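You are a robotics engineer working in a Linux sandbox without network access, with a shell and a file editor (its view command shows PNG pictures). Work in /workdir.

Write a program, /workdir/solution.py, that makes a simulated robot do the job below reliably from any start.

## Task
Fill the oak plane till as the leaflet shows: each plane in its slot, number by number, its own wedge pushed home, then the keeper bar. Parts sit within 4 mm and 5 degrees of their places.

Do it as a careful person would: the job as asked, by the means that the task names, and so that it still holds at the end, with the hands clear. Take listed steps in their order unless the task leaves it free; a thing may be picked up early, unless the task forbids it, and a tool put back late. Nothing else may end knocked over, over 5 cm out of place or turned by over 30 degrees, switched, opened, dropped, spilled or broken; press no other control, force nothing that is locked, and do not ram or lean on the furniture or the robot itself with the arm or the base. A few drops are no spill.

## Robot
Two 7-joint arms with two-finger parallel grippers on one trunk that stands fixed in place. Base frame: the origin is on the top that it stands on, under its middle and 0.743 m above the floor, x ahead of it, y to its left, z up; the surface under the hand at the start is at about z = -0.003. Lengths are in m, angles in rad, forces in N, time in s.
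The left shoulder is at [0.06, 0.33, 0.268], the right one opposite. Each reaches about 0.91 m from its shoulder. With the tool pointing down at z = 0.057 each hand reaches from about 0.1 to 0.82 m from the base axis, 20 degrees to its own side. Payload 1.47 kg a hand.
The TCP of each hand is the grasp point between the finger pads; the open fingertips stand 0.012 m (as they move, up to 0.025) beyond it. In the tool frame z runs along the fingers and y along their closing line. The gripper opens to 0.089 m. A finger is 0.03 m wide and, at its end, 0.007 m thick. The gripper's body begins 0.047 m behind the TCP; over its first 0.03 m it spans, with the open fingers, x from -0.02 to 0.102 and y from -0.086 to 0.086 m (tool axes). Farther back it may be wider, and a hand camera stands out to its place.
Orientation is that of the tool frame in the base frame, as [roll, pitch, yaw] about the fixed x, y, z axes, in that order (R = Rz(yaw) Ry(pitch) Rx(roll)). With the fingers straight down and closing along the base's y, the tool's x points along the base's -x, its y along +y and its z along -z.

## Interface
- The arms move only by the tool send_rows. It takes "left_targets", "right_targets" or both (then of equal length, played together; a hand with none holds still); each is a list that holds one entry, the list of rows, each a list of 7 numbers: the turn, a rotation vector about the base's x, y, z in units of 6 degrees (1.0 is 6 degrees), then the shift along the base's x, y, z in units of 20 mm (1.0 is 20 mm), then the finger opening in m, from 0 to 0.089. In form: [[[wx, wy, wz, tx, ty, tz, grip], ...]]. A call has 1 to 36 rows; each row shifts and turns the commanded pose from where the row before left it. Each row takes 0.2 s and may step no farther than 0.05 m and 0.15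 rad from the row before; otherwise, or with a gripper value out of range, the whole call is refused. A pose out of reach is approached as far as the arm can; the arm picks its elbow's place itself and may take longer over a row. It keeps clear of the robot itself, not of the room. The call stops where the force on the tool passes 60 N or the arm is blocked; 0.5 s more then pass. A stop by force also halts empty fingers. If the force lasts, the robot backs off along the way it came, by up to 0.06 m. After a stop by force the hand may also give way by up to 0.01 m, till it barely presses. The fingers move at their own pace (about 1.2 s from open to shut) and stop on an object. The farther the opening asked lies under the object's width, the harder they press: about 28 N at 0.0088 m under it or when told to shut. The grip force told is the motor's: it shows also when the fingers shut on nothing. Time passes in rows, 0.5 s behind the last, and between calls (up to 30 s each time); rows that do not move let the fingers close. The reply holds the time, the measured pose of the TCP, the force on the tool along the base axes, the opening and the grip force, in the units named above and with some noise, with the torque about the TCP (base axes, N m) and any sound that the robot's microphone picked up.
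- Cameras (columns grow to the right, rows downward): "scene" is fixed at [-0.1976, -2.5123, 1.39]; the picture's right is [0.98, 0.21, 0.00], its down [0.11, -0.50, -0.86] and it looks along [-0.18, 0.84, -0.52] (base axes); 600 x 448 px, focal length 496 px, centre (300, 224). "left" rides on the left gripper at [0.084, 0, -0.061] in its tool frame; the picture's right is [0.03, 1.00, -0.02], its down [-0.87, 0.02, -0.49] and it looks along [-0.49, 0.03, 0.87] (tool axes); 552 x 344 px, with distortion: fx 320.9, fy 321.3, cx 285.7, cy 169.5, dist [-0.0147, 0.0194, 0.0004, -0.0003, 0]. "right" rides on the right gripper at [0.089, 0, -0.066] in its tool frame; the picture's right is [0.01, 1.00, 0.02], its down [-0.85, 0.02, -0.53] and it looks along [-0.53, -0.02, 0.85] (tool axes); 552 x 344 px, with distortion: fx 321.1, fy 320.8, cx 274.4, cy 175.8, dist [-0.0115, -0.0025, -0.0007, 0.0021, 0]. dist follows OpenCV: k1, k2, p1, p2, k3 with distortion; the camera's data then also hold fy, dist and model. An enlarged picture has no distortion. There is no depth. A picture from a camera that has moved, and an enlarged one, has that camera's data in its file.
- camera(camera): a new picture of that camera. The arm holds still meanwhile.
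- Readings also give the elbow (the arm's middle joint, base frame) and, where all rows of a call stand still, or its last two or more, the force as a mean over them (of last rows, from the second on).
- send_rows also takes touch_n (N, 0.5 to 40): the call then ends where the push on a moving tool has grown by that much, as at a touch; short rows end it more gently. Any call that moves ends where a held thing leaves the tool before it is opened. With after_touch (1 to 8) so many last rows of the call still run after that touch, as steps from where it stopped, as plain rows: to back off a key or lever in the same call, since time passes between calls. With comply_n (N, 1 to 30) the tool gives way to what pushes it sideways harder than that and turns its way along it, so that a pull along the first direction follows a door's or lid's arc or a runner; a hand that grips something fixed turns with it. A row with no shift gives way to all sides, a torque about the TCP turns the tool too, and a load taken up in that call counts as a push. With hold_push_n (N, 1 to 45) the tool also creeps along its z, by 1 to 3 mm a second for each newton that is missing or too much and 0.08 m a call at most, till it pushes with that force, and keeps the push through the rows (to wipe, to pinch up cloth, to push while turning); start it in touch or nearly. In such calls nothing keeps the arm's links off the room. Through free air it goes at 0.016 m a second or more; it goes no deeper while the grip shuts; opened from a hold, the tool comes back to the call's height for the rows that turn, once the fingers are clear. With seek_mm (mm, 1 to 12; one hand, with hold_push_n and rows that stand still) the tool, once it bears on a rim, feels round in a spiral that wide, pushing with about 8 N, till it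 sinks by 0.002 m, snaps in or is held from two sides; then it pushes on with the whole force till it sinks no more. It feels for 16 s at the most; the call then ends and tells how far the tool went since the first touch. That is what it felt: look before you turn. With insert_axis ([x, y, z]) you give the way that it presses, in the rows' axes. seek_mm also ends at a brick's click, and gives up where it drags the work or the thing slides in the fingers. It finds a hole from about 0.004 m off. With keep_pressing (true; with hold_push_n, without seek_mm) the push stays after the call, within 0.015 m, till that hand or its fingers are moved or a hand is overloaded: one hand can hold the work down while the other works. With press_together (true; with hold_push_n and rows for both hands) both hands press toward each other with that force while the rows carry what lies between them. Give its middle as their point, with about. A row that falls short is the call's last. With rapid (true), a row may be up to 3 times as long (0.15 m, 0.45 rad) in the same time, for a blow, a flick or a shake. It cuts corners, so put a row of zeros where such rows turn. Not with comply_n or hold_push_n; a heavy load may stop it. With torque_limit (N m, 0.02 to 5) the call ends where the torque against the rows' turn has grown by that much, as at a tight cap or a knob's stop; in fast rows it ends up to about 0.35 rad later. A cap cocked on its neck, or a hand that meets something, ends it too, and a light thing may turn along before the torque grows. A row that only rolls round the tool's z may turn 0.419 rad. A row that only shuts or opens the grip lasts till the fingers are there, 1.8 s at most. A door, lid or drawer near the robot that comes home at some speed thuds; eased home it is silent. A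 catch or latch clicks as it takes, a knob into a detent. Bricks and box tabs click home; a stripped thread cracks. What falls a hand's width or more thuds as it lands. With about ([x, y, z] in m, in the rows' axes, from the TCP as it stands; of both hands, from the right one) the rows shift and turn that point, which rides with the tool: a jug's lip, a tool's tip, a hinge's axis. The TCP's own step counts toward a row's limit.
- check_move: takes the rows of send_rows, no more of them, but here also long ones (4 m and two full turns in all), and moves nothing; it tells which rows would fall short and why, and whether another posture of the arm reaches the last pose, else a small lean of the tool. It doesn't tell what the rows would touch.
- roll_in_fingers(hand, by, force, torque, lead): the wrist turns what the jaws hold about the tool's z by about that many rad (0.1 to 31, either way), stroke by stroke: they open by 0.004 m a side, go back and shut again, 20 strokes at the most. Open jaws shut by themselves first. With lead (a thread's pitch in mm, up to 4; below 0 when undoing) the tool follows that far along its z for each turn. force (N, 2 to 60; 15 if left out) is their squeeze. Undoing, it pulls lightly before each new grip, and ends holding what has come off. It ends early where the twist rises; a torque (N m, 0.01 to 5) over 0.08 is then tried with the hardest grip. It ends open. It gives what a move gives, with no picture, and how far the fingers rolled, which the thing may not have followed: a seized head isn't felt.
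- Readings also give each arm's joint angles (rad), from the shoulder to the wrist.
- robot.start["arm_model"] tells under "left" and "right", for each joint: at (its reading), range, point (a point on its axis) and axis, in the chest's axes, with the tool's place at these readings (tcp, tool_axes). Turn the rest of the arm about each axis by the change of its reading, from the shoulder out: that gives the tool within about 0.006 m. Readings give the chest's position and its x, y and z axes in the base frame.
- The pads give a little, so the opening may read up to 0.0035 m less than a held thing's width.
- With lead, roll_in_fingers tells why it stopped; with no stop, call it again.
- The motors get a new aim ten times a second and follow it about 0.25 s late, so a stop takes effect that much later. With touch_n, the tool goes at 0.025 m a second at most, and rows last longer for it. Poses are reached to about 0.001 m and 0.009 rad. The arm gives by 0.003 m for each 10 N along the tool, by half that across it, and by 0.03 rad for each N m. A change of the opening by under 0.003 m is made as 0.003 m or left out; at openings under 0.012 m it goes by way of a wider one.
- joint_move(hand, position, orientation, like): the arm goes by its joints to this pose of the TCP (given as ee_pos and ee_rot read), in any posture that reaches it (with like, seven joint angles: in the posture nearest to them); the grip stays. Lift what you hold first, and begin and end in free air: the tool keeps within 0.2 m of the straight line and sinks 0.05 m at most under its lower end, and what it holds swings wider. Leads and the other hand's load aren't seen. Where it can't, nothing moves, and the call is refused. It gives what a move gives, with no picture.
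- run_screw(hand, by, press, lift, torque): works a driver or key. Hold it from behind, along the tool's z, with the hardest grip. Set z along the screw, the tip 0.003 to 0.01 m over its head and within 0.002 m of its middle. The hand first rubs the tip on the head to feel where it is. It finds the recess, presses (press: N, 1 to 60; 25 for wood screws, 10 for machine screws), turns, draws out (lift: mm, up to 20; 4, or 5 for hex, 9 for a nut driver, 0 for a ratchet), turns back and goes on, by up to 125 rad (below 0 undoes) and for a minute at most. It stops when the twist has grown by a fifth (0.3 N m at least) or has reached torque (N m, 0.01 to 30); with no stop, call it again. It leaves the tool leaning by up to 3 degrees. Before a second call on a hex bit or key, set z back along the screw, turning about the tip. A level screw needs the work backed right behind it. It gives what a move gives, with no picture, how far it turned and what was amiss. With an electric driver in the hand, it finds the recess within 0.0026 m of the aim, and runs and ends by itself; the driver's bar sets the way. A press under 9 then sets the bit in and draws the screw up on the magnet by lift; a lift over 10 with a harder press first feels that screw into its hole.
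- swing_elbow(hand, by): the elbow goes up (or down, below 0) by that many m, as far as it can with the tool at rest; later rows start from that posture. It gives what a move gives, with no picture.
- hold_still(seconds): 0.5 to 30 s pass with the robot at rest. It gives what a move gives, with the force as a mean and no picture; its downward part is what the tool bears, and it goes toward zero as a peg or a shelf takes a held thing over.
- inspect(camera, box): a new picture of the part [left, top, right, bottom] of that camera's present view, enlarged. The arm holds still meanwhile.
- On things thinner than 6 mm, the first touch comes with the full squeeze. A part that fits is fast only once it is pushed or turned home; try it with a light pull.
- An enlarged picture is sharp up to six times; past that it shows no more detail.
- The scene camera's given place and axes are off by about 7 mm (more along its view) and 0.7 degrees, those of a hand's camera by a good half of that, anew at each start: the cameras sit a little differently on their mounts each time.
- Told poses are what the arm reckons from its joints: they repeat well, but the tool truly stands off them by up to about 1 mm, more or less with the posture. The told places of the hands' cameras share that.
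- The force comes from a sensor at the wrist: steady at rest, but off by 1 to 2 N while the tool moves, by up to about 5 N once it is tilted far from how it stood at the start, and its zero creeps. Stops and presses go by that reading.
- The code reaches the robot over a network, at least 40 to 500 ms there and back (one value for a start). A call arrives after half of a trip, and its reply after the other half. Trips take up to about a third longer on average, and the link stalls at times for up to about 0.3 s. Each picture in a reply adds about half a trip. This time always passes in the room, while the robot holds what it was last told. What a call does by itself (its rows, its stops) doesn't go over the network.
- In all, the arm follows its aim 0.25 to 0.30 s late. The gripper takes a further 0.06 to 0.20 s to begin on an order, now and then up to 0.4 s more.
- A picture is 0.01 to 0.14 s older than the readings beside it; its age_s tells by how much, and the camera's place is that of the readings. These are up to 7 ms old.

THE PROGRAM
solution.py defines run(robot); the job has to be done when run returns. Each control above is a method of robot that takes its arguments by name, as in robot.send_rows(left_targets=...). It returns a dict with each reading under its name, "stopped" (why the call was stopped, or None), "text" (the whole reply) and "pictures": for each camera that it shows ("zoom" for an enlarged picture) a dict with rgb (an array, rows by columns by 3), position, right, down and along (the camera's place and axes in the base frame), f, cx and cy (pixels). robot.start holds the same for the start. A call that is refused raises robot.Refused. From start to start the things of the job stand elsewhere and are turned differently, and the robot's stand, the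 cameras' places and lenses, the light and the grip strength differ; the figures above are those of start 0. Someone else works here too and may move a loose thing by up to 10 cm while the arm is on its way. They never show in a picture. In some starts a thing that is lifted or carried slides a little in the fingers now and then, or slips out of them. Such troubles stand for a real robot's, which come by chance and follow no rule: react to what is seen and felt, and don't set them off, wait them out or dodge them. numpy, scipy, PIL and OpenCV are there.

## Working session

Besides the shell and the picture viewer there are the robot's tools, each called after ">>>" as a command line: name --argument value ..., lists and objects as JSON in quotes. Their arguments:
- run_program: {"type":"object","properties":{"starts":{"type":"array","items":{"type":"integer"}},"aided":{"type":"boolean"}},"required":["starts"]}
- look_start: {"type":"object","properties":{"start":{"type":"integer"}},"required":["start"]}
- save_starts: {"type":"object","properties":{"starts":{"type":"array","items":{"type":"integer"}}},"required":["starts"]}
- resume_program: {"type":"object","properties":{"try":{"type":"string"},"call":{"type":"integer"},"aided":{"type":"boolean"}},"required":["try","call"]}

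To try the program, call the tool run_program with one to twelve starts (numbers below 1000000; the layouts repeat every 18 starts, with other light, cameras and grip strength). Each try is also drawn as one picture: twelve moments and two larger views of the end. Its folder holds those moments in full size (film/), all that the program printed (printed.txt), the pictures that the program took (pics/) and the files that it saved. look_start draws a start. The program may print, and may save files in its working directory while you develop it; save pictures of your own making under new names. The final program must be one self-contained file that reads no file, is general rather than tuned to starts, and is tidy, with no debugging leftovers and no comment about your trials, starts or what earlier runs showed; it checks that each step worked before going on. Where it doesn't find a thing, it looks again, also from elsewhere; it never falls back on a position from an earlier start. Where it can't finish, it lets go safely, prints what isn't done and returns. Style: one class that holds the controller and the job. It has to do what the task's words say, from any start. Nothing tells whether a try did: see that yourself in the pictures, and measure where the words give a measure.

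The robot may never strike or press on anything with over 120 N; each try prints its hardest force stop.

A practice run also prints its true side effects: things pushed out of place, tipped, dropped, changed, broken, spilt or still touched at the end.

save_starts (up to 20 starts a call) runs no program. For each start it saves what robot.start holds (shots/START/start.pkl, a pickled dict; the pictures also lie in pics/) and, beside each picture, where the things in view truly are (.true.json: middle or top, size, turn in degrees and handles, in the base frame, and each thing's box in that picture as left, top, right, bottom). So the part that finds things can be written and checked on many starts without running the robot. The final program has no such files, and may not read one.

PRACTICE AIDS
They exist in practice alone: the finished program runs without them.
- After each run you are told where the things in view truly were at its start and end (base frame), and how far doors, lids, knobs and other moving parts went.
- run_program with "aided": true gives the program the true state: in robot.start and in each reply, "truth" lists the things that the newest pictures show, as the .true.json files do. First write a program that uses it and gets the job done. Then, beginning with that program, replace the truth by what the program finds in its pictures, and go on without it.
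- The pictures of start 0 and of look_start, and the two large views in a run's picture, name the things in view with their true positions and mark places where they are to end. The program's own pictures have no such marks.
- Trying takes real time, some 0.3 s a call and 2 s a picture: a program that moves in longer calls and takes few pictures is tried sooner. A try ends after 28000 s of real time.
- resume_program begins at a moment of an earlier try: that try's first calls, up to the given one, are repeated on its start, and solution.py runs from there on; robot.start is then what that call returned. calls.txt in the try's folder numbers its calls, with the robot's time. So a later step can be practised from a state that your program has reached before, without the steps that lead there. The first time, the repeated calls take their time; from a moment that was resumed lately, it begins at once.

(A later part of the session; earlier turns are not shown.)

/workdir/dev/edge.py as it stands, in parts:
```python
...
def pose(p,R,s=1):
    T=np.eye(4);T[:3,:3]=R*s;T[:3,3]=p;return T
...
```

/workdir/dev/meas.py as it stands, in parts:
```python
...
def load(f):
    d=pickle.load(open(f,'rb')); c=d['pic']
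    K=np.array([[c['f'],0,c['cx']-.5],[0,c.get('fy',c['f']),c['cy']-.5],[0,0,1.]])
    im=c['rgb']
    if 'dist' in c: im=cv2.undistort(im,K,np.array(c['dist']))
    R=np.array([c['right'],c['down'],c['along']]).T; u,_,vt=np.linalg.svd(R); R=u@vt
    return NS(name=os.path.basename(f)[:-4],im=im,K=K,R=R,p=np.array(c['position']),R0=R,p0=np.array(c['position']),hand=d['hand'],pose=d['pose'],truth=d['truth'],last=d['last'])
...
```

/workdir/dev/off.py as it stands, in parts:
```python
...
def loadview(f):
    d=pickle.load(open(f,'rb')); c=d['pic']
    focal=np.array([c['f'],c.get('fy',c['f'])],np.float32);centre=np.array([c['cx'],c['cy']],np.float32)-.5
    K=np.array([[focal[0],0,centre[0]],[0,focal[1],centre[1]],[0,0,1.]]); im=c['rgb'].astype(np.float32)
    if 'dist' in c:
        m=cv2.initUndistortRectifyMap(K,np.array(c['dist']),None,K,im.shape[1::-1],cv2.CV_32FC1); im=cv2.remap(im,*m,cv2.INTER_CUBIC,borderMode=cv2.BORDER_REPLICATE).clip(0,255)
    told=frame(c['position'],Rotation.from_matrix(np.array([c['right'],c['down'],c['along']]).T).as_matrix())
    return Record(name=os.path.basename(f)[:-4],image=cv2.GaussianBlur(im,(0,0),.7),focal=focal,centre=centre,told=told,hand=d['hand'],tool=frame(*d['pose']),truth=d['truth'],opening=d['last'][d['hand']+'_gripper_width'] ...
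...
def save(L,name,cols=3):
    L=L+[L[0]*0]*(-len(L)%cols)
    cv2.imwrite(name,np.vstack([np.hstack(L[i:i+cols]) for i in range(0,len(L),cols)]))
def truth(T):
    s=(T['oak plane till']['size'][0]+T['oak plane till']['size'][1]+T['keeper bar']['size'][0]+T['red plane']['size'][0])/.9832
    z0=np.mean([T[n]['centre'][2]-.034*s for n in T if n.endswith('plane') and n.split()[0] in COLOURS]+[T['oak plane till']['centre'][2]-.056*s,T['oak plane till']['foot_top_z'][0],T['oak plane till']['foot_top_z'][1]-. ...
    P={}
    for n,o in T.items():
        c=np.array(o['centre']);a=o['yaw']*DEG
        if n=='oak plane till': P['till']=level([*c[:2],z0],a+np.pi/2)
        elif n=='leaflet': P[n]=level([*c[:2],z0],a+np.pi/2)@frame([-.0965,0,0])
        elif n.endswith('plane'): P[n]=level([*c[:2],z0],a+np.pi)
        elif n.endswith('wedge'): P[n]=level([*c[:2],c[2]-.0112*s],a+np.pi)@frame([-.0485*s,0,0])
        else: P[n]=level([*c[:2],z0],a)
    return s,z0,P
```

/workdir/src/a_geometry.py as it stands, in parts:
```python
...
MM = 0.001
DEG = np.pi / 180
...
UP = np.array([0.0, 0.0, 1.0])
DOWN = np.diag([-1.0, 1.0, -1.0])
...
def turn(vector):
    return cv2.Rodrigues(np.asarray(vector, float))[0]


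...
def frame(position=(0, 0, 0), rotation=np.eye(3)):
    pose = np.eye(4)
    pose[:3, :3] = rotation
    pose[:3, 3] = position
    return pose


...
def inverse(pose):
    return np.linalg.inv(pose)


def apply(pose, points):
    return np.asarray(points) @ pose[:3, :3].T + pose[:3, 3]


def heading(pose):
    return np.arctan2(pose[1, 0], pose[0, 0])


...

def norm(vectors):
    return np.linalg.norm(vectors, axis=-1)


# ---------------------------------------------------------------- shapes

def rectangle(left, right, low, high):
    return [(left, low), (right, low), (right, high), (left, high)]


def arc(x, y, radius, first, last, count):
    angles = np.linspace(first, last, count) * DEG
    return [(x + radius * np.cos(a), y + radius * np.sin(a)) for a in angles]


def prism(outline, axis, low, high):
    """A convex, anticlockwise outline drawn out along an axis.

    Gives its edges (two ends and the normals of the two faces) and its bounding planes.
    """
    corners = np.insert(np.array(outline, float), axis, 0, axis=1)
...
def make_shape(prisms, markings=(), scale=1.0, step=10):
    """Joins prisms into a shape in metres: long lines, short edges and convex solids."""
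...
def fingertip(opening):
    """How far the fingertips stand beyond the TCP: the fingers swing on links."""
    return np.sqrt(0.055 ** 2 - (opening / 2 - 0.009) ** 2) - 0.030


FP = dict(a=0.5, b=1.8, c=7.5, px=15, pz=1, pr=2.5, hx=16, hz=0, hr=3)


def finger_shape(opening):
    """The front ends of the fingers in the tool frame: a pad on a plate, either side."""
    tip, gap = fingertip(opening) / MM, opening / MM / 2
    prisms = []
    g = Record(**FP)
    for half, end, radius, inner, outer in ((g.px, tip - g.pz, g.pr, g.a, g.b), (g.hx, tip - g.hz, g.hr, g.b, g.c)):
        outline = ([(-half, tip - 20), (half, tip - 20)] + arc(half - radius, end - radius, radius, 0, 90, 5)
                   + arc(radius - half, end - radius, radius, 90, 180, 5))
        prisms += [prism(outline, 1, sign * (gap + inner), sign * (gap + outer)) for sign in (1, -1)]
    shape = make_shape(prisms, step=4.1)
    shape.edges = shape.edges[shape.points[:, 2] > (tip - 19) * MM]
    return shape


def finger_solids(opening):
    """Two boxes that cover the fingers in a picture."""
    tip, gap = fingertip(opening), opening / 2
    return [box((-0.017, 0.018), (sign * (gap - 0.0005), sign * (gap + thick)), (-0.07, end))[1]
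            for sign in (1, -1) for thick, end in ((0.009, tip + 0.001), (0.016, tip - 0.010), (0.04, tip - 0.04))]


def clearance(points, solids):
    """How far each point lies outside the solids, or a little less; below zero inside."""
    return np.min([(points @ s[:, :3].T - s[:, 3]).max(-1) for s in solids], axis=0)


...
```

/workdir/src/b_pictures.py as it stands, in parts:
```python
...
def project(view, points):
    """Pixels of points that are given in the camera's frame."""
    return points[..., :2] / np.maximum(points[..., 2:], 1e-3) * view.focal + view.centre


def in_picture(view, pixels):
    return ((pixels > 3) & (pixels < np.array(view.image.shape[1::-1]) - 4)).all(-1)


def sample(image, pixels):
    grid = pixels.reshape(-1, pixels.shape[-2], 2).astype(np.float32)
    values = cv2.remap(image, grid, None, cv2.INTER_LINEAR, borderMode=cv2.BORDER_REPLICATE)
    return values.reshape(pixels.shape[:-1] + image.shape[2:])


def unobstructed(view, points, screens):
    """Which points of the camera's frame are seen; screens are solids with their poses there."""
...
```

View /workdir/start0/pics/000_scene.png

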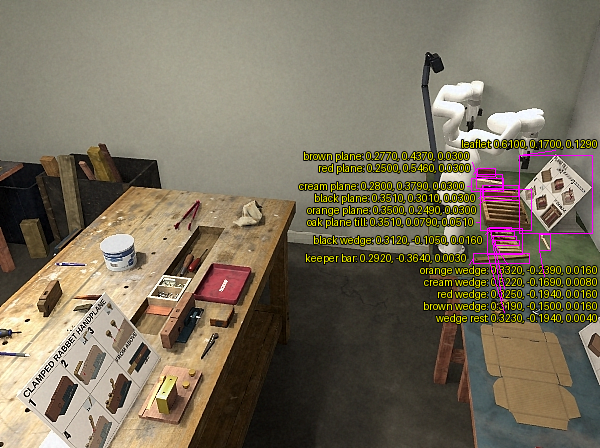

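```bash
cd /workdir && ls data data/0 runs pics | head -150; cat dev/t7.py; cat dev/mont.py; python3 - <<'E'
import pickle
d=pickle.load(open('/workdir/data/0/r4.pkl','rb'))
for k,v in d['truth'].items(): print(k,v)
print(d['last'])
E
```

```text
data:
0
1
10
11
12
13
14
15
16
17
2
3
4
5
6
7
8
9

data/0:
calls.txt
film
film.png
l0.pkl
l0.png
l1.pkl
l1.png
l2.pkl
l2.png
l3.pkl
l3.png
lf0.pkl
lf0.png
lf1.pkl
lf1.png
ls.pkl
ls.png
pics
printed.txt
r0.pkl
r0.png
r1.pkl
r1.png
r1_0.pkl
r1_0.png
r1_1.pkl
r1_1.png
r1_2.pkl
r1_2.png
r1_3.pkl
r1_3.png
r2.pkl
r2.png
r2_0.pkl
r2_0.png
r2_1.pkl
r2_1.png
r2_2.pkl
r2_2.png
r2_3.pkl
r2_3.png
r3.pkl
r3.png
r4.pkl
r4.png
rf0.pkl
rf0.png
rf1.pkl
rf1.png
rf2.pkl
rf2.png
rs.pkl
rs.png
solution.py

pics:
all_left.png
all_right.png
all_scene.png
f0l.png
f0r.png
f5l.png
f5r.png
lay.png
m1.png
m2.png
m3.png
m4.png
m5.png

runs:
002_start1
003_start0
005_start0
006_start0
006_start1
006_start2
006_start3
006_start4
006_start5
007_start10
007_start11
007_start12
007_start13
007_start14
007_start15
007_start16
007_start17
007_start6
007_start7
007_start8
007_start9
from off import *
# camera errors from the things alone (true places), then the finger model that agrees with them on average
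out=[]
for st in range(18):
    V={os.path.basename(f)[:-4]:loadview(f) for f in glob.glob(f'data/{st}/*.pkl') if '_' not in os.path.basename(f)}
    s,z0,P=truth(V['r4'].truth)
    for h in 'rl':
        things=[(till_shape(s),P['till'])]+[(plane_shape(i,s),P[c+' plane']) for i,c in enumerate(COLOURS)]+[(keeper_shape(s),P['keeper bar'])]
        views=[v for n,v in V.items() if n[0]==h and n[1]!='f']; fv=[V[h+'f0'],V[h+'f1']]
        def place(x):
            E=frame(x[3:6],turn(x[:3])); r=[]; Ts=[T@level([*x[6+3*i:8+3*i],0],x[8+3*i]) for i,(m,T) in enumerate(things)]
            for v in views:
                C=inverse(v.told@E); S=[(m.solids[:3],C@T) for (m,_),T in zip(things,Ts)]
                r+=[(v,things[i][0],C@Ts[i],[(finger_solids(.0888),C@v.tool)]+S[:i]+S[i+1:]) for i in range(len(things))]
            return r
        x=align(place,[.005]*3+[.003,.003,.007]+[.00002,.00002,.005]*7,[12,9,7,5,4,3,2,2,1.5])
        F=finger_shape(.0888)
        def pf(y): return [(v,F,inverse(v.told@frame(y[3:6],turn(x[:3]+y[:3])))@v.tool,[]) for v in fv]
        y=align(pf,[0]*3+[.003,.003,.007],[2,1,.6,.4],searches=2)
        print(st,h,x[:6]*1e3,'fingers-things',(y[3:]-x[3:6])*1e3,'sup %.2f %.2f'%(support(place(x))[0],support(pf(y),.3)[0]))
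        out.append((st,h,x[:6],y[3:]))
        if st in(0,5): draw(pf(y),f'pics/f{st}{h}.png',2)
pickle.dump(out,open('dev/cal18.pkl','wb'))
d=np.array([o[3]-o[2][3:] for o in out])*1e3; print(np.median(d,0),d.std(0),np.mean([o[3] for o in out],0)*1e3,np.std([o[2] for o in out],0)*1e3)
import sys,cv2,numpy as np
out=sys.argv[1]; cols=int(sys.argv[2]); sc=float(sys.argv[3])
ims=[cv2.imread(f) for f in sys.argv[4:]]
ims=[cv2.resize(i,None,fx=sc,fy=sc,interpolation=cv2.INTER_CUBIC if sc>1 else cv2.INTER_AREA) for i in ims]
H=max(i.shape[0] for i in ims);W=max(i.shape[1] for i in ims)
rows=(len(ims)+cols-1)//cols
M=np.zeros((rows*H,cols*W,3),np.uint8)
for k,(i,f) in enumerate(zip(ims,sys.argv[4:])):
    cv2.putText(i,'/'.join(f.split('/')[-2:])[-30:],(3,12),0,.4,(0,255,255))
    M[k//cols*H:k//cols*H+i.shape[0],k%cols*W:k%cols*W+i.shape[1]]=i
cv2.imwrite(out,M)
black plane {'name': 'black plane', 'centre': [0.351, 0.301, 0.03], 'size': [0.186, 0.02, 0.066], 'yaw': 174.0, 'tilt': 0, 'foot_top_z': [-0.003, 0.063]}
black wedge {'name': 'black wedge', 'centre': [0.312, -0.105, 0.016], 'size': [0.116, 0.008, 0.022], 'yaw': -171.0, 'tilt': 0, 'foot_top_z': [0.005, 0.027]}
orange plane {'name': 'orange plane', 'centre': [0.35, 0.249, 0.03], 'size': [0.186, 0.024, 0.066], 'yaw': -179.0, 'tilt': 0, 'foot_top_z': [-0.003, 0.063]}
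orange wedge {'name': 'orange wedge', 'centre': [0.332, -0.239, 0.016], 'size': [0.116, 0.009, 0.022], 'yaw': -171.0, 'tilt': 0, 'foot_top_z': [0.005, 0.027]}
cream plane {'name': 'cream plane', 'centre': [0.28, 0.379, 0.03], 'size': [0.186, 0.029, 0.066], 'yaw': -8.0, 'tilt': 0, 'foot_top_z': [-0.003, 0.063]}
cream wedge {'name': 'cream wedge', 'centre': [0.522, -0.169, 0.008], 'size': [0.116, 0.011, 0.022], 'yaw': 102.0, 'tilt': 0, 'foot_top_z': [-0.003, 0.019]}
red plane {'name': 'red plane', 'centre': [0.25, 0.546, 0.03], 'size': [0.186, 0.034, 0.066], 'yaw': 176.0, 'tilt': 0, 'foot_top_z': [-0.003, 0.063]}
red wedge {'name': 'red wedge', 'centre': [0.325, -0.194, 0.016], 'size': [0.116, 0.012, 0.022], 'yaw': -171.0, 'tilt': 0, 'foot_top_z': [0.005, 0.027]}
brown plane {'name': 'brown plane', 'centre': [0.277, 0.437, 0.03], 'size': [0.186, 0.039, 0.066], 'yaw': -4.0, 'tilt': 0, 'foot_top_z': [-0.003, 0.063]}
brown wedge {'name': 'brown wedge', 'centre': [0.319, -0.15, 0.016], 'size': [0.116, 0.014, 0.022], 'yaw': -171.0, 'tilt': 0, 'foot_top_z': [0.005, 0.027]}
keeper bar {'name': 'keeper bar', 'centre': [0.292, -0.364, 0.003], 'size': [0.279, 0.023, 0.014], 'yaw': 21.0, 'tilt': 0, 'foot_top_z': [-0.003, 0.01]}
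oak plane till {'name': 'oak plane till', 'centre': [0.351, 0.079, 0.051], 'size': [0.272, 0.225, 0.109], 'yaw': -88.0, 'tilt': 0, 'foot_top_z': [-0.003, 0.106]}
leaflet {'name': 'leaflet', 'centre': [0.61, 0.17, 0.129], 'size': [0.42, 0.193, 0.265], 'yaw': -78.0, 'tilt': 0, 'foot_top_z': [-0.003, 0.262]}
wedge rest {'name': 'wedge rest', 'centre': [0.323, -0.194, 0.004], 'size': [0.219, 0.112, 0.014], 'yaw': -81.0, 'tilt': 0, 'foot_top_z': [-0.003, 0.011]}
flat blue tin {'name': 'flat blue tin', 'centre': [0.396, -0.744, 0.005], 'size': [0.055, 0.055, 0.018], 'yaw': -135.0, 'tilt': 0, 'foot_top_z': [-0.003, 0.014]}
small thumb plane {'name': 'small thumb plane', 'centre': [0.236, -0.742, 0.007], 'size': [0.104, 0.071, 0.021], 'yaw': 53.0, 'tilt': 0, 'foot_top_z': [-0.003, 0.018]}
{'stopped': None, 'clock': 28.4, 'left_ee_pos': [0.3293, 0.3593, 0.3297], 'left_ee_rot': [3.14, -0.009, 1.567], 'left_contact_force': [0.3, 0.4, 0.0], 'left_wrist_torque': [-0.06, 0.05, 0.0], 'left_gripper_width': 0.0888, 'left_grip_force': 0.1, 'left_joint angles': [-0.475, -0.747, 0.246, 2.354, 0.159, 1.513, 1.267], 'left_elbow': [-0.0781, 0.245, 0.5181], 'right_ee_pos': [0.3252, 0.08, 0.2856], 'right_ee_rot': [-3.14, -0.36, -0.005], 'right_contact_force': [-0.1, -0.2, -0.3], 'right_wrist_torque': [0.01, -0.02, 0.01], 'right_gripper_width': 0.0888, 'right_grip_force': 0.1, 'right_joint angles': [-0.288, -0.398, 1.26, 2.054, 0.094, 1.009, 0.949], 'right_elbow': [-0.0209, -0.254, 0.5442], "right joints allow a turn about the tool's z of": [2.443, -4.189], 'chest position': [0.0001, 0.0, 0.2681], 'chest axes': [[1.0, 0.0, 0.0], [0.0, 1.0, 0.0], [0.0, 0.0, 1.0]], 'truth': [{'name': 'black plane', 'centre': [0.351, 0.301, 0.03], 'size': [0.186, 0.02, 0.066], 'yaw': 174.0, 'tilt': 0, 'foot_top_z':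 [-0.003, 0.063]}, {'name': 'black wedge', 'centre': [0.312, -0.105, 0.016], 'size': [0.116, 0.008, 0.022], 'yaw': -171.0, 'tilt': 0, 'foot_top_z': [0.005, 0.027]}, {'name': 'orange plane', 'centre': [0.35, 0.249, 0.03], 'size': [0.186, 0.024, 0.066], 'yaw': -179.0, 'tilt': 0, 'foot_top_z': [-0.003, 0.063]}, {'name': 'orange wedge', 'centre': [0.332, -0.239, 0.016], 'size': [0.116, 0.009, 0.022], 'yaw': -171.0, 'tilt': 0, 'foot_top_z': [0.005, 0.027]}, {'name': 'cream plane', 'centre': [0.28, 0.379, 0.03], 'size': [0.186, 0.029, 0.066], 'yaw': -8.0, 'tilt': 0, 'foot_top_z': [-0.003, 0.063]}, {'name': 'cream wedge', 'centre': [0.522, -0.169, 0.008], 'size': [0.116, 0.011, 0.022], 'yaw': 102.0, 'tilt': 0, 'foot_top_z': [-0.003, 0.019]}, {'name': 'red plane', 'centre': [0.25, 0.546, 0.03], 'size': [0.186, 0.034, 0.066], 'yaw': 176.0, 'tilt': 0, 'foot_top_z': [-0.003, 0.063]}, {'name': 'red wedge', 'centre': [0.325, -0.194, 0.016], 'size': [0.116, 0.012, 0.022], 'yaw': -171.0, 'tilt': 0, 'foot_top_z': [0.005, 0.027]}, {'name': 'brown plane', 'centre': [0.277, 0.437, 0.03], 'size': [0.186, 0.039, 0.066], 'yaw': -4.0, 'tilt': 0, 'foot_top_z': [-0.003, 0.063]}, {'name': 'brown wedge', 'centre': [0.319, -0.15, 0.016], 'size': [0.116, 0.014, 0.022], 'yaw': -171.0, 'tilt': 0, 'foot_top_z': [0.005, 0.027]}, {'name': 'keeper bar', 'centre': [0.292, -0.364, 0.003], 'size': [0.279, 0.023, 0.014], 'yaw': 21.0, 'tilt': 0, 'foot_top_z': [-0.003, 0.01]}, {'name': 'oak plane till', 'centre': [0.351, 0.079, 0.051], 'size': [0.272, 0.225, 0.109], 'yaw': -88.0, 'tilt': 0, 'foot_top_z': [-0.003, 0.106]}, {'name': 'leaflet', 'centre': [0.61, 0.17, 0.129], 'size': [0.42, 0.193, 0.265], 'yaw': -78.0, 'tilt': 0, 'foot_top_z': [-0.003, 0.262]}, {'name': 'wedge rest', 'centre': [0.323, -0.194, 0.004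], 'size': [0.219, 0.112, 0.014], 'yaw': -81.0, 'tilt': 0, 'foot_top_z': [-0.003, 0.011]}]}
```

```bash
cd /workdir && python3 dev/mont.py pics/m1.png 3 1 data/0/{ls,l0,l1,l2,l3,rs,r0,r1,r2,r3,r4,rf0}.png
```

```text
(no output)
```

View /workdir/pics/m1.png

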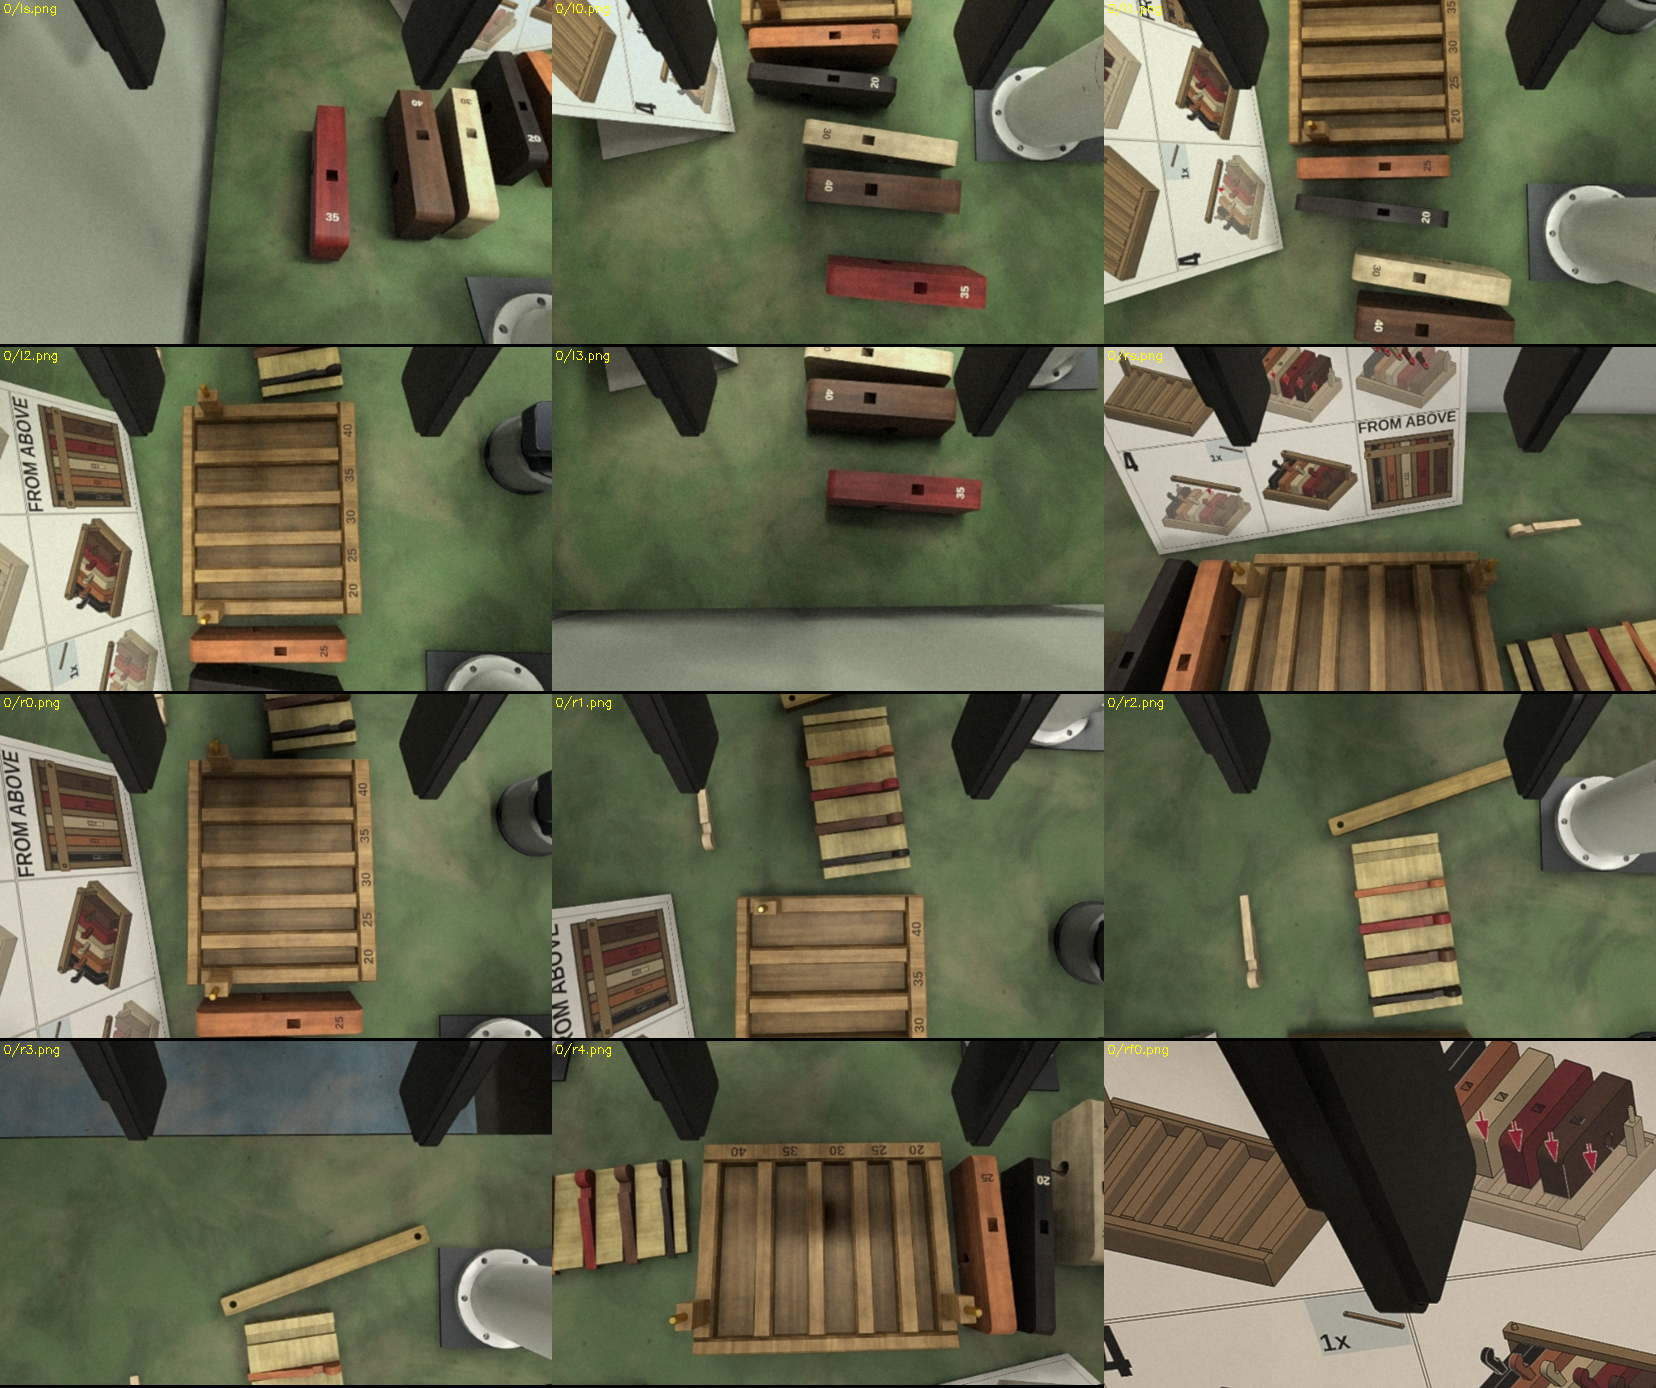

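View /workdir/pics/lay.png

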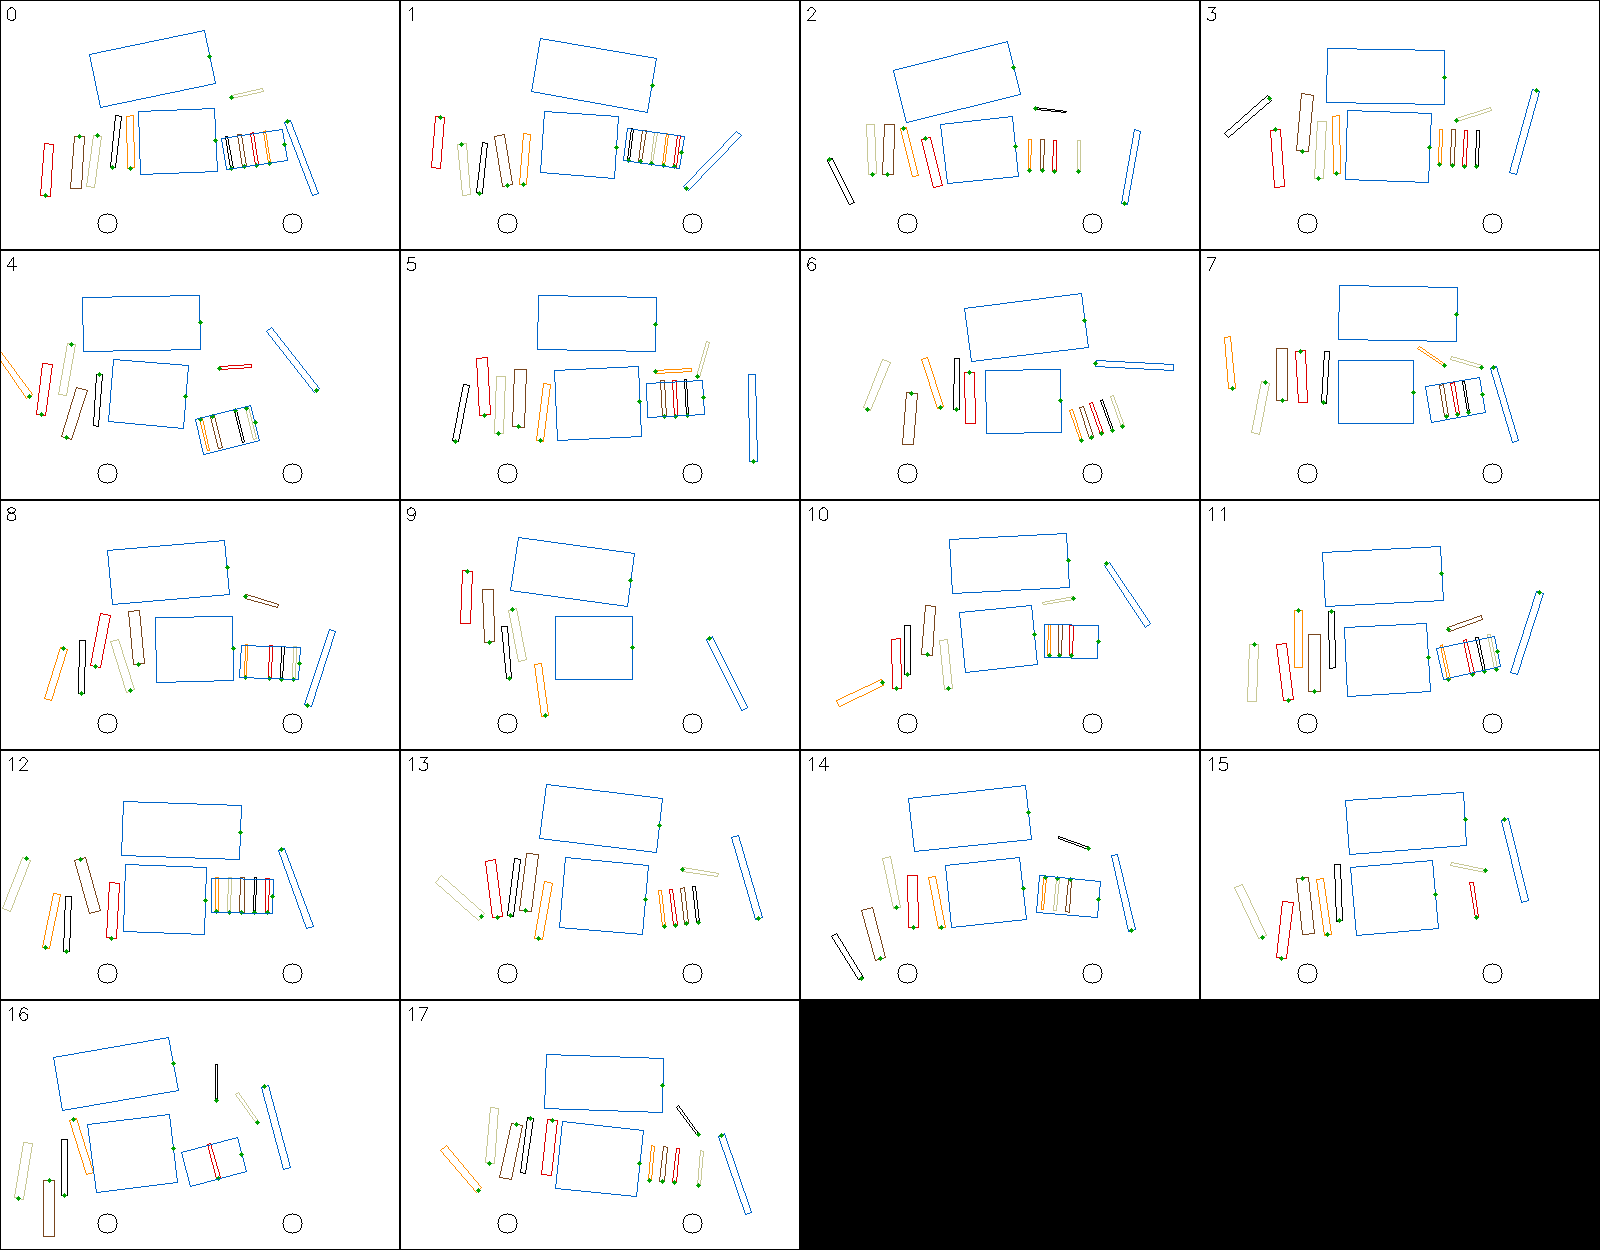

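```bash
cd /workdir && python3 - <<'E'
import pickle,numpy as np
np.set_printoptions(precision=4,suppress=True,linewidth=200)
d=pickle.load(open('shots/0/start.pkl','rb'))
print([k for k in d])
for h in('left','right'):
    m=d['arm_model'][h]
    for k in m: print(h,k,np.array(m[k]).tolist())
print({k:v for k,v in d['pictures']['left'].items() if k!='rgb'})
E
cat data/0/calls.txt | head -20; ls runs/003_start0; grep -h -i "short" -r runs/*/printed.txt | head -10 | cut -c1-600
```

```text
['stopped', 'text', 'clock', 'left_ee_pos', 'left_ee_rot', 'left_contact_force', 'left_wrist_torque', 'left_gripper_width', 'left_grip_force', 'left_joint angles', 'left_elbow', 'right_ee_pos', 'right_ee_rot', 'right_contact_force', 'right_wrist_torque', 'right_gripper_width', 'right_grip_force', 'right_joint angles', 'right_elbow', 'chest position', 'chest axes', 'pictures', 'arm_model']
left at [-1.14546, -0.64158, -0.07557, 2.37382, -0.04677, 1.40988, 1.94203]
left range [[-3.05433, 3.05433], [-2.02458, 2.05949], [-3.05433, 3.05433], [-0.05236, 3.15905], [-3.05433, 3.05433], [-1.65806, 3.10669], [-3.05433, 3.05433]]
left point [[0.06, 0.33, 0.0], [0.06, 0.33, 0.0], [-0.0124, 0.1703, 0.2348], [0.0013, 0.2101, 0.2661], [0.1255, 0.5379, 0.287], [0.1255, 0.5379, 0.287], [0.153, 0.6086, 0.1899]]
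left axis [[0.0, 0.0, -1.0], [-0.9109, 0.4127, 0.0], [0.247, 0.5452, -0.8011], [-0.9332, 0.3565, -0.0451], [-0.3589, -0.9192, 0.1619], [-0.9314, 0.3639, 0.001], [0.0016, 0.0012, 1.0]]
left slides [False, False, False, False, False, False, False]
left tcp [0.1528, 0.6084, 0.0401]
left tool_axes [[-1.0, 0.0012, 0.0016], [0.0012, 1.0, -0.0012], [-0.0016, -0.0012, -1.0]]
right at [0.8142, 0.12165, 0.07575, 1.62001, -0.00977, 1.3994, -2.24886]
right range [[-3.05433, 3.05433], [-2.02458, 2.05949], [-3.05433, 3.05433], [-0.05236, 3.15905], [-3.05433, 3.05433], [-1.65806, 3.10669], [-3.05433, 3.05433]]
right point [[0.06, -0.33, 0.0], [0.06, -0.33, 0.0], [0.0844, -0.3041, 0.2909], [0.1172, -0.2636, 0.2845], [0.3382, 0.0087, 0.3028], [0.3382, 0.0087, 0.3028], [0.3861, 0.0678, 0.2058]]
right axis [[0.0, 0.0, 1.0], [-0.7272, 0.6864, 0.0], [0.0833, 0.0883, 0.9926], [-0.7767, 0.6298, 0.0092], [0.6195, 0.7665, -0.1697], [-0.7778, 0.6285, -0.0005], [0.001, 0.0004, -1.0]]
right slides [False, False, False, False, False, False, False]
right tcp [0.3862, 0.0679, 0.056]
right tool_axes [[-1.0, 0.0016, -0.001], [0.0016, 1.0, 0.0004], [0.001, 0.0004, -1.0]]
{'position': array([0.0705, 0.6088, 0.3698]), 'right': array([-0.03  ,  0.9994,  0.0171]), 'down': array([0.8738, 0.018 , 0.4859]), 'along': array([ 0.4854,  0.0295, -0.8738]), 'f': 320.9, 'cx': 285.7, 'cy': 169.5, 'fy': 321.3, 'dist': array([-0.0147,  0.0194,  0.0004, -0.0003,  0.    ]), 'model': 'radial', 'age_s': 0.04}
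1 0.1 s camera
2 0.2 s inspect
3 0.3 s inspect
4 0.4 s camera
5 0.5 s inspect
6 0.6 s inspect
7 1.5 s send_rows
8 5.3 s send_rows
9 5.4 s camera
10 7.1 s send_rows
11 7.1 s camera
12 7.2 s inspect
13 7.3 s inspect
14 7.5 s inspect
15 7.6 s inspect
16 9.4 s send_rows
17 9.5 s camera
18 9.6 s inspect
19 9.7 s inspect
20 9.8 s inspect
calls.txt
film
film.png
k.pkl
k.png
kz.pkl
kz.png
leaf.pkl
leaf.png
leaf0.pkl
leaf0.png
leaf1.pkl
leaf1.png
leaf2.pkl
leaf2.png
leaf3.pkl
leaf3.png
leaf4.pkl
leaf4.png
leaf5.pkl
leaf5.png
leaf6.pkl
leaf6.png
p.pkl
p.png
p2.pkl
p2.png
p2z.pkl
p2z.png
p2z_.pkl
pics
printed.txt
pz.pkl
pz.png
solution.py
till.pkl
till.png
till2.pkl
till2.png
till2z.pkl
till2z.png
till3.pkl
till3.png
till3z.pkl
till3z.png
tillz.pkl
tillz.png
w.pkl
w.png
w2.pkl
w2.png
w2z.pkl
w2z.png
wz.pkl
wz.png
{'stopped': None, 'text': 'right hand would fall short: row 2, 3 (row 2: joint 7 at its end (1 is at the shoulder); short by 0.0 m and 1.553 rad; no clear posture reaches the last pose from here)', 'right hand would fall short': 'row 2, 3 (row 2: joint 7 at its end (1 is at the shoulder); short by 0.0 m and 1.553 rad; no clear posture reaches the last pose from here)', 'truth': [{'name': 'black plane', 'centre': [0.351, 0.301, 0.03], 'size': [0.186, 0.02, 0.066], 'yaw': 174.0, 'tilt': 0, 'foot_top_z': [-0.003, 0.063]}, {'name': 'black wedge', 'centre': [0.312, -0.105, 0.016], 'size': [0.116, 0
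```

```bash
cd /workdir && python3 - <<'E'
import re
p='src/a_geometry.py'; s=open(p).read()
a=s.index('FP = dict'); b=s.index('def finger_solids')
s=s[:a]+'''def finger_shape(opening):
    """The front ends of the fingers in the tool frame: a pad on a plate, either side."""
    tip, gap = fingertip(opening) / MM, opening / MM / 2
    prisms = []
    for half, end, radius, inner, outer in ((15, tip - 1, 2.5, 0.1, 1.4), (16, tip, 3, 1.4, 7.1)):
        outline = ([(-half, tip - 20), (half, tip - 20)] + arc(half - radius, end - radius, radius, 0, 90, 5)
                   + arc(radius - half, end - radius, radius, 90, 180, 5))
        prisms += [prism(outline, 1, sign * (gap + inner), sign * (gap + outer)) for sign in (1, -1)]
    shape = make_shape(prisms, step=4.1)
    shape.edges = shape.edges[shape.points[:, 2] > (tip - 19) * MM]
    return shape


'''+s[b:]
a=s.index('def clearance')
s=s[:a]+'''def hand_spheres(opening, camera):
    """Spheres (x, y, z, radius) in the tool frame that stand for the fingers, gripper and camera."""
    tip, gap = fingertip(opening), opening / 2
    half = [(x, y, tip - depth, 0) for depth in np.arange(0, 0.051, 0.005)
            for x in np.linspace(-1, 1, 5) * (0.016 if depth else 0.014) for y in (gap, gap + 0.007 + 0.5 * depth)]
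    half += [(0, gap + 0.024, tip - 0.061, 0.02), (0, gap / 2 + 0.035, -0.075, 0.024), (0, 0.02, -0.1, 0.04)]
    middle = [(0, 0, -0.135, 0.042), (0, 0, -0.17, 0.044), (0, 0, -0.205, 0.047), (0, 0, -0.24, 0.052),
              (-0.045, 0, -0.1, 0.026), (*apply(camera, [0, 0, -0.008]), 0.02), (0.07, 0, -0.1, 0.018)]
    return np.vstack([half, np.array(half) * [1, -1, 1, 1], middle])


'''+s[a:]
s=s.replace('''def norm(vectors):
    return np.linalg.norm(vectors, axis=-1)
''','''def norm(vectors):
    return np.linalg.norm(vectors, axis=-1)


def nudge(change):
    """A pose from three shifts and a rotation vector."""
    return frame(change[:3], turn(change[3:6]))


def pointing(yaw, lean=0.0):
    """The tool's orientation: its camera trails along yaw, and its fingers lean ahead by lean."""
    return turn(yaw * UP) @ turn([0, -lean, 0]) @ DOWN


def lean_and_yaw(pose):
    """Splits the tool's orientation into a lean from straight down (rotation vector) and a yaw."""
    axis = np.cross(-UP, pose[:3, 2])
    lean = axis / max(norm(axis), 1e-9) * np.arctan2(norm(axis), -pose[2, 2])
    return lean, heading(turn(-lean) @ pose[:3, :3] @ DOWN)
''')
open(p,'w').write(s)
p='dev/off.py'; s=open(p).read()
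s=s.replace("        c=np.array(o['centre']);a=o['yaw']*DEG","        if 'yaw' not in o: continue\n        c=np.array(o['centre']);a=o['yaw']*DEG")
open(p,'w').write(s)
E
cat > dev/t8.py <<'E'
from off import *
# ground mosaics with walls
L=[]
for st in range(18):
    V=[loadview(f) for f in sorted(glob.glob(f'data/{st}/l[0-3s].pkl'))]
    xs,ys=np.meshgrid(np.arange(.8,-.1,-.003),np.arange(1.0,.1,-.003),indexing='ij')
    P=np.dstack([xs,ys,xs*0-.004]); best=np.full(xs.shape,9.); M=np.zeros(xs.shape+(3,))
    for v in V:
        C=apply(inverse(v.told),P); px=project(v,C); ok=in_picture(v,px)&unobstructed(v,C.reshape(-1,3),[(finger_solids(.089),inverse(v.told)@v.tool)]).reshape(xs.shape)
        d=norm(P-v.told[:3,3]); ok&=d<best; best[ok]=d[ok]; M[ok]=sample(v.image,px)[ok]
    M=(255*(M[...,::-1]/255)**.8).astype(np.uint8).copy()
    for y in (.6,.7,.8): cv2.line(M,(int((1-y)/.003),0),(int((1-y)/.003),10),(0,255,255))
    p=V[-1].tool[:3,3]; cv2.circle(M,(int((1-p[1])/.003),int((.8-p[0])/.003)),4,(255,0,255),-1)
    cv2.putText(M,str(st),(3,15),0,.5,(0,255,255)); L.append(M)
save(L,'pics/m1.png',6)
E
python3 dev/t8.py
```

```text
(no output)
```

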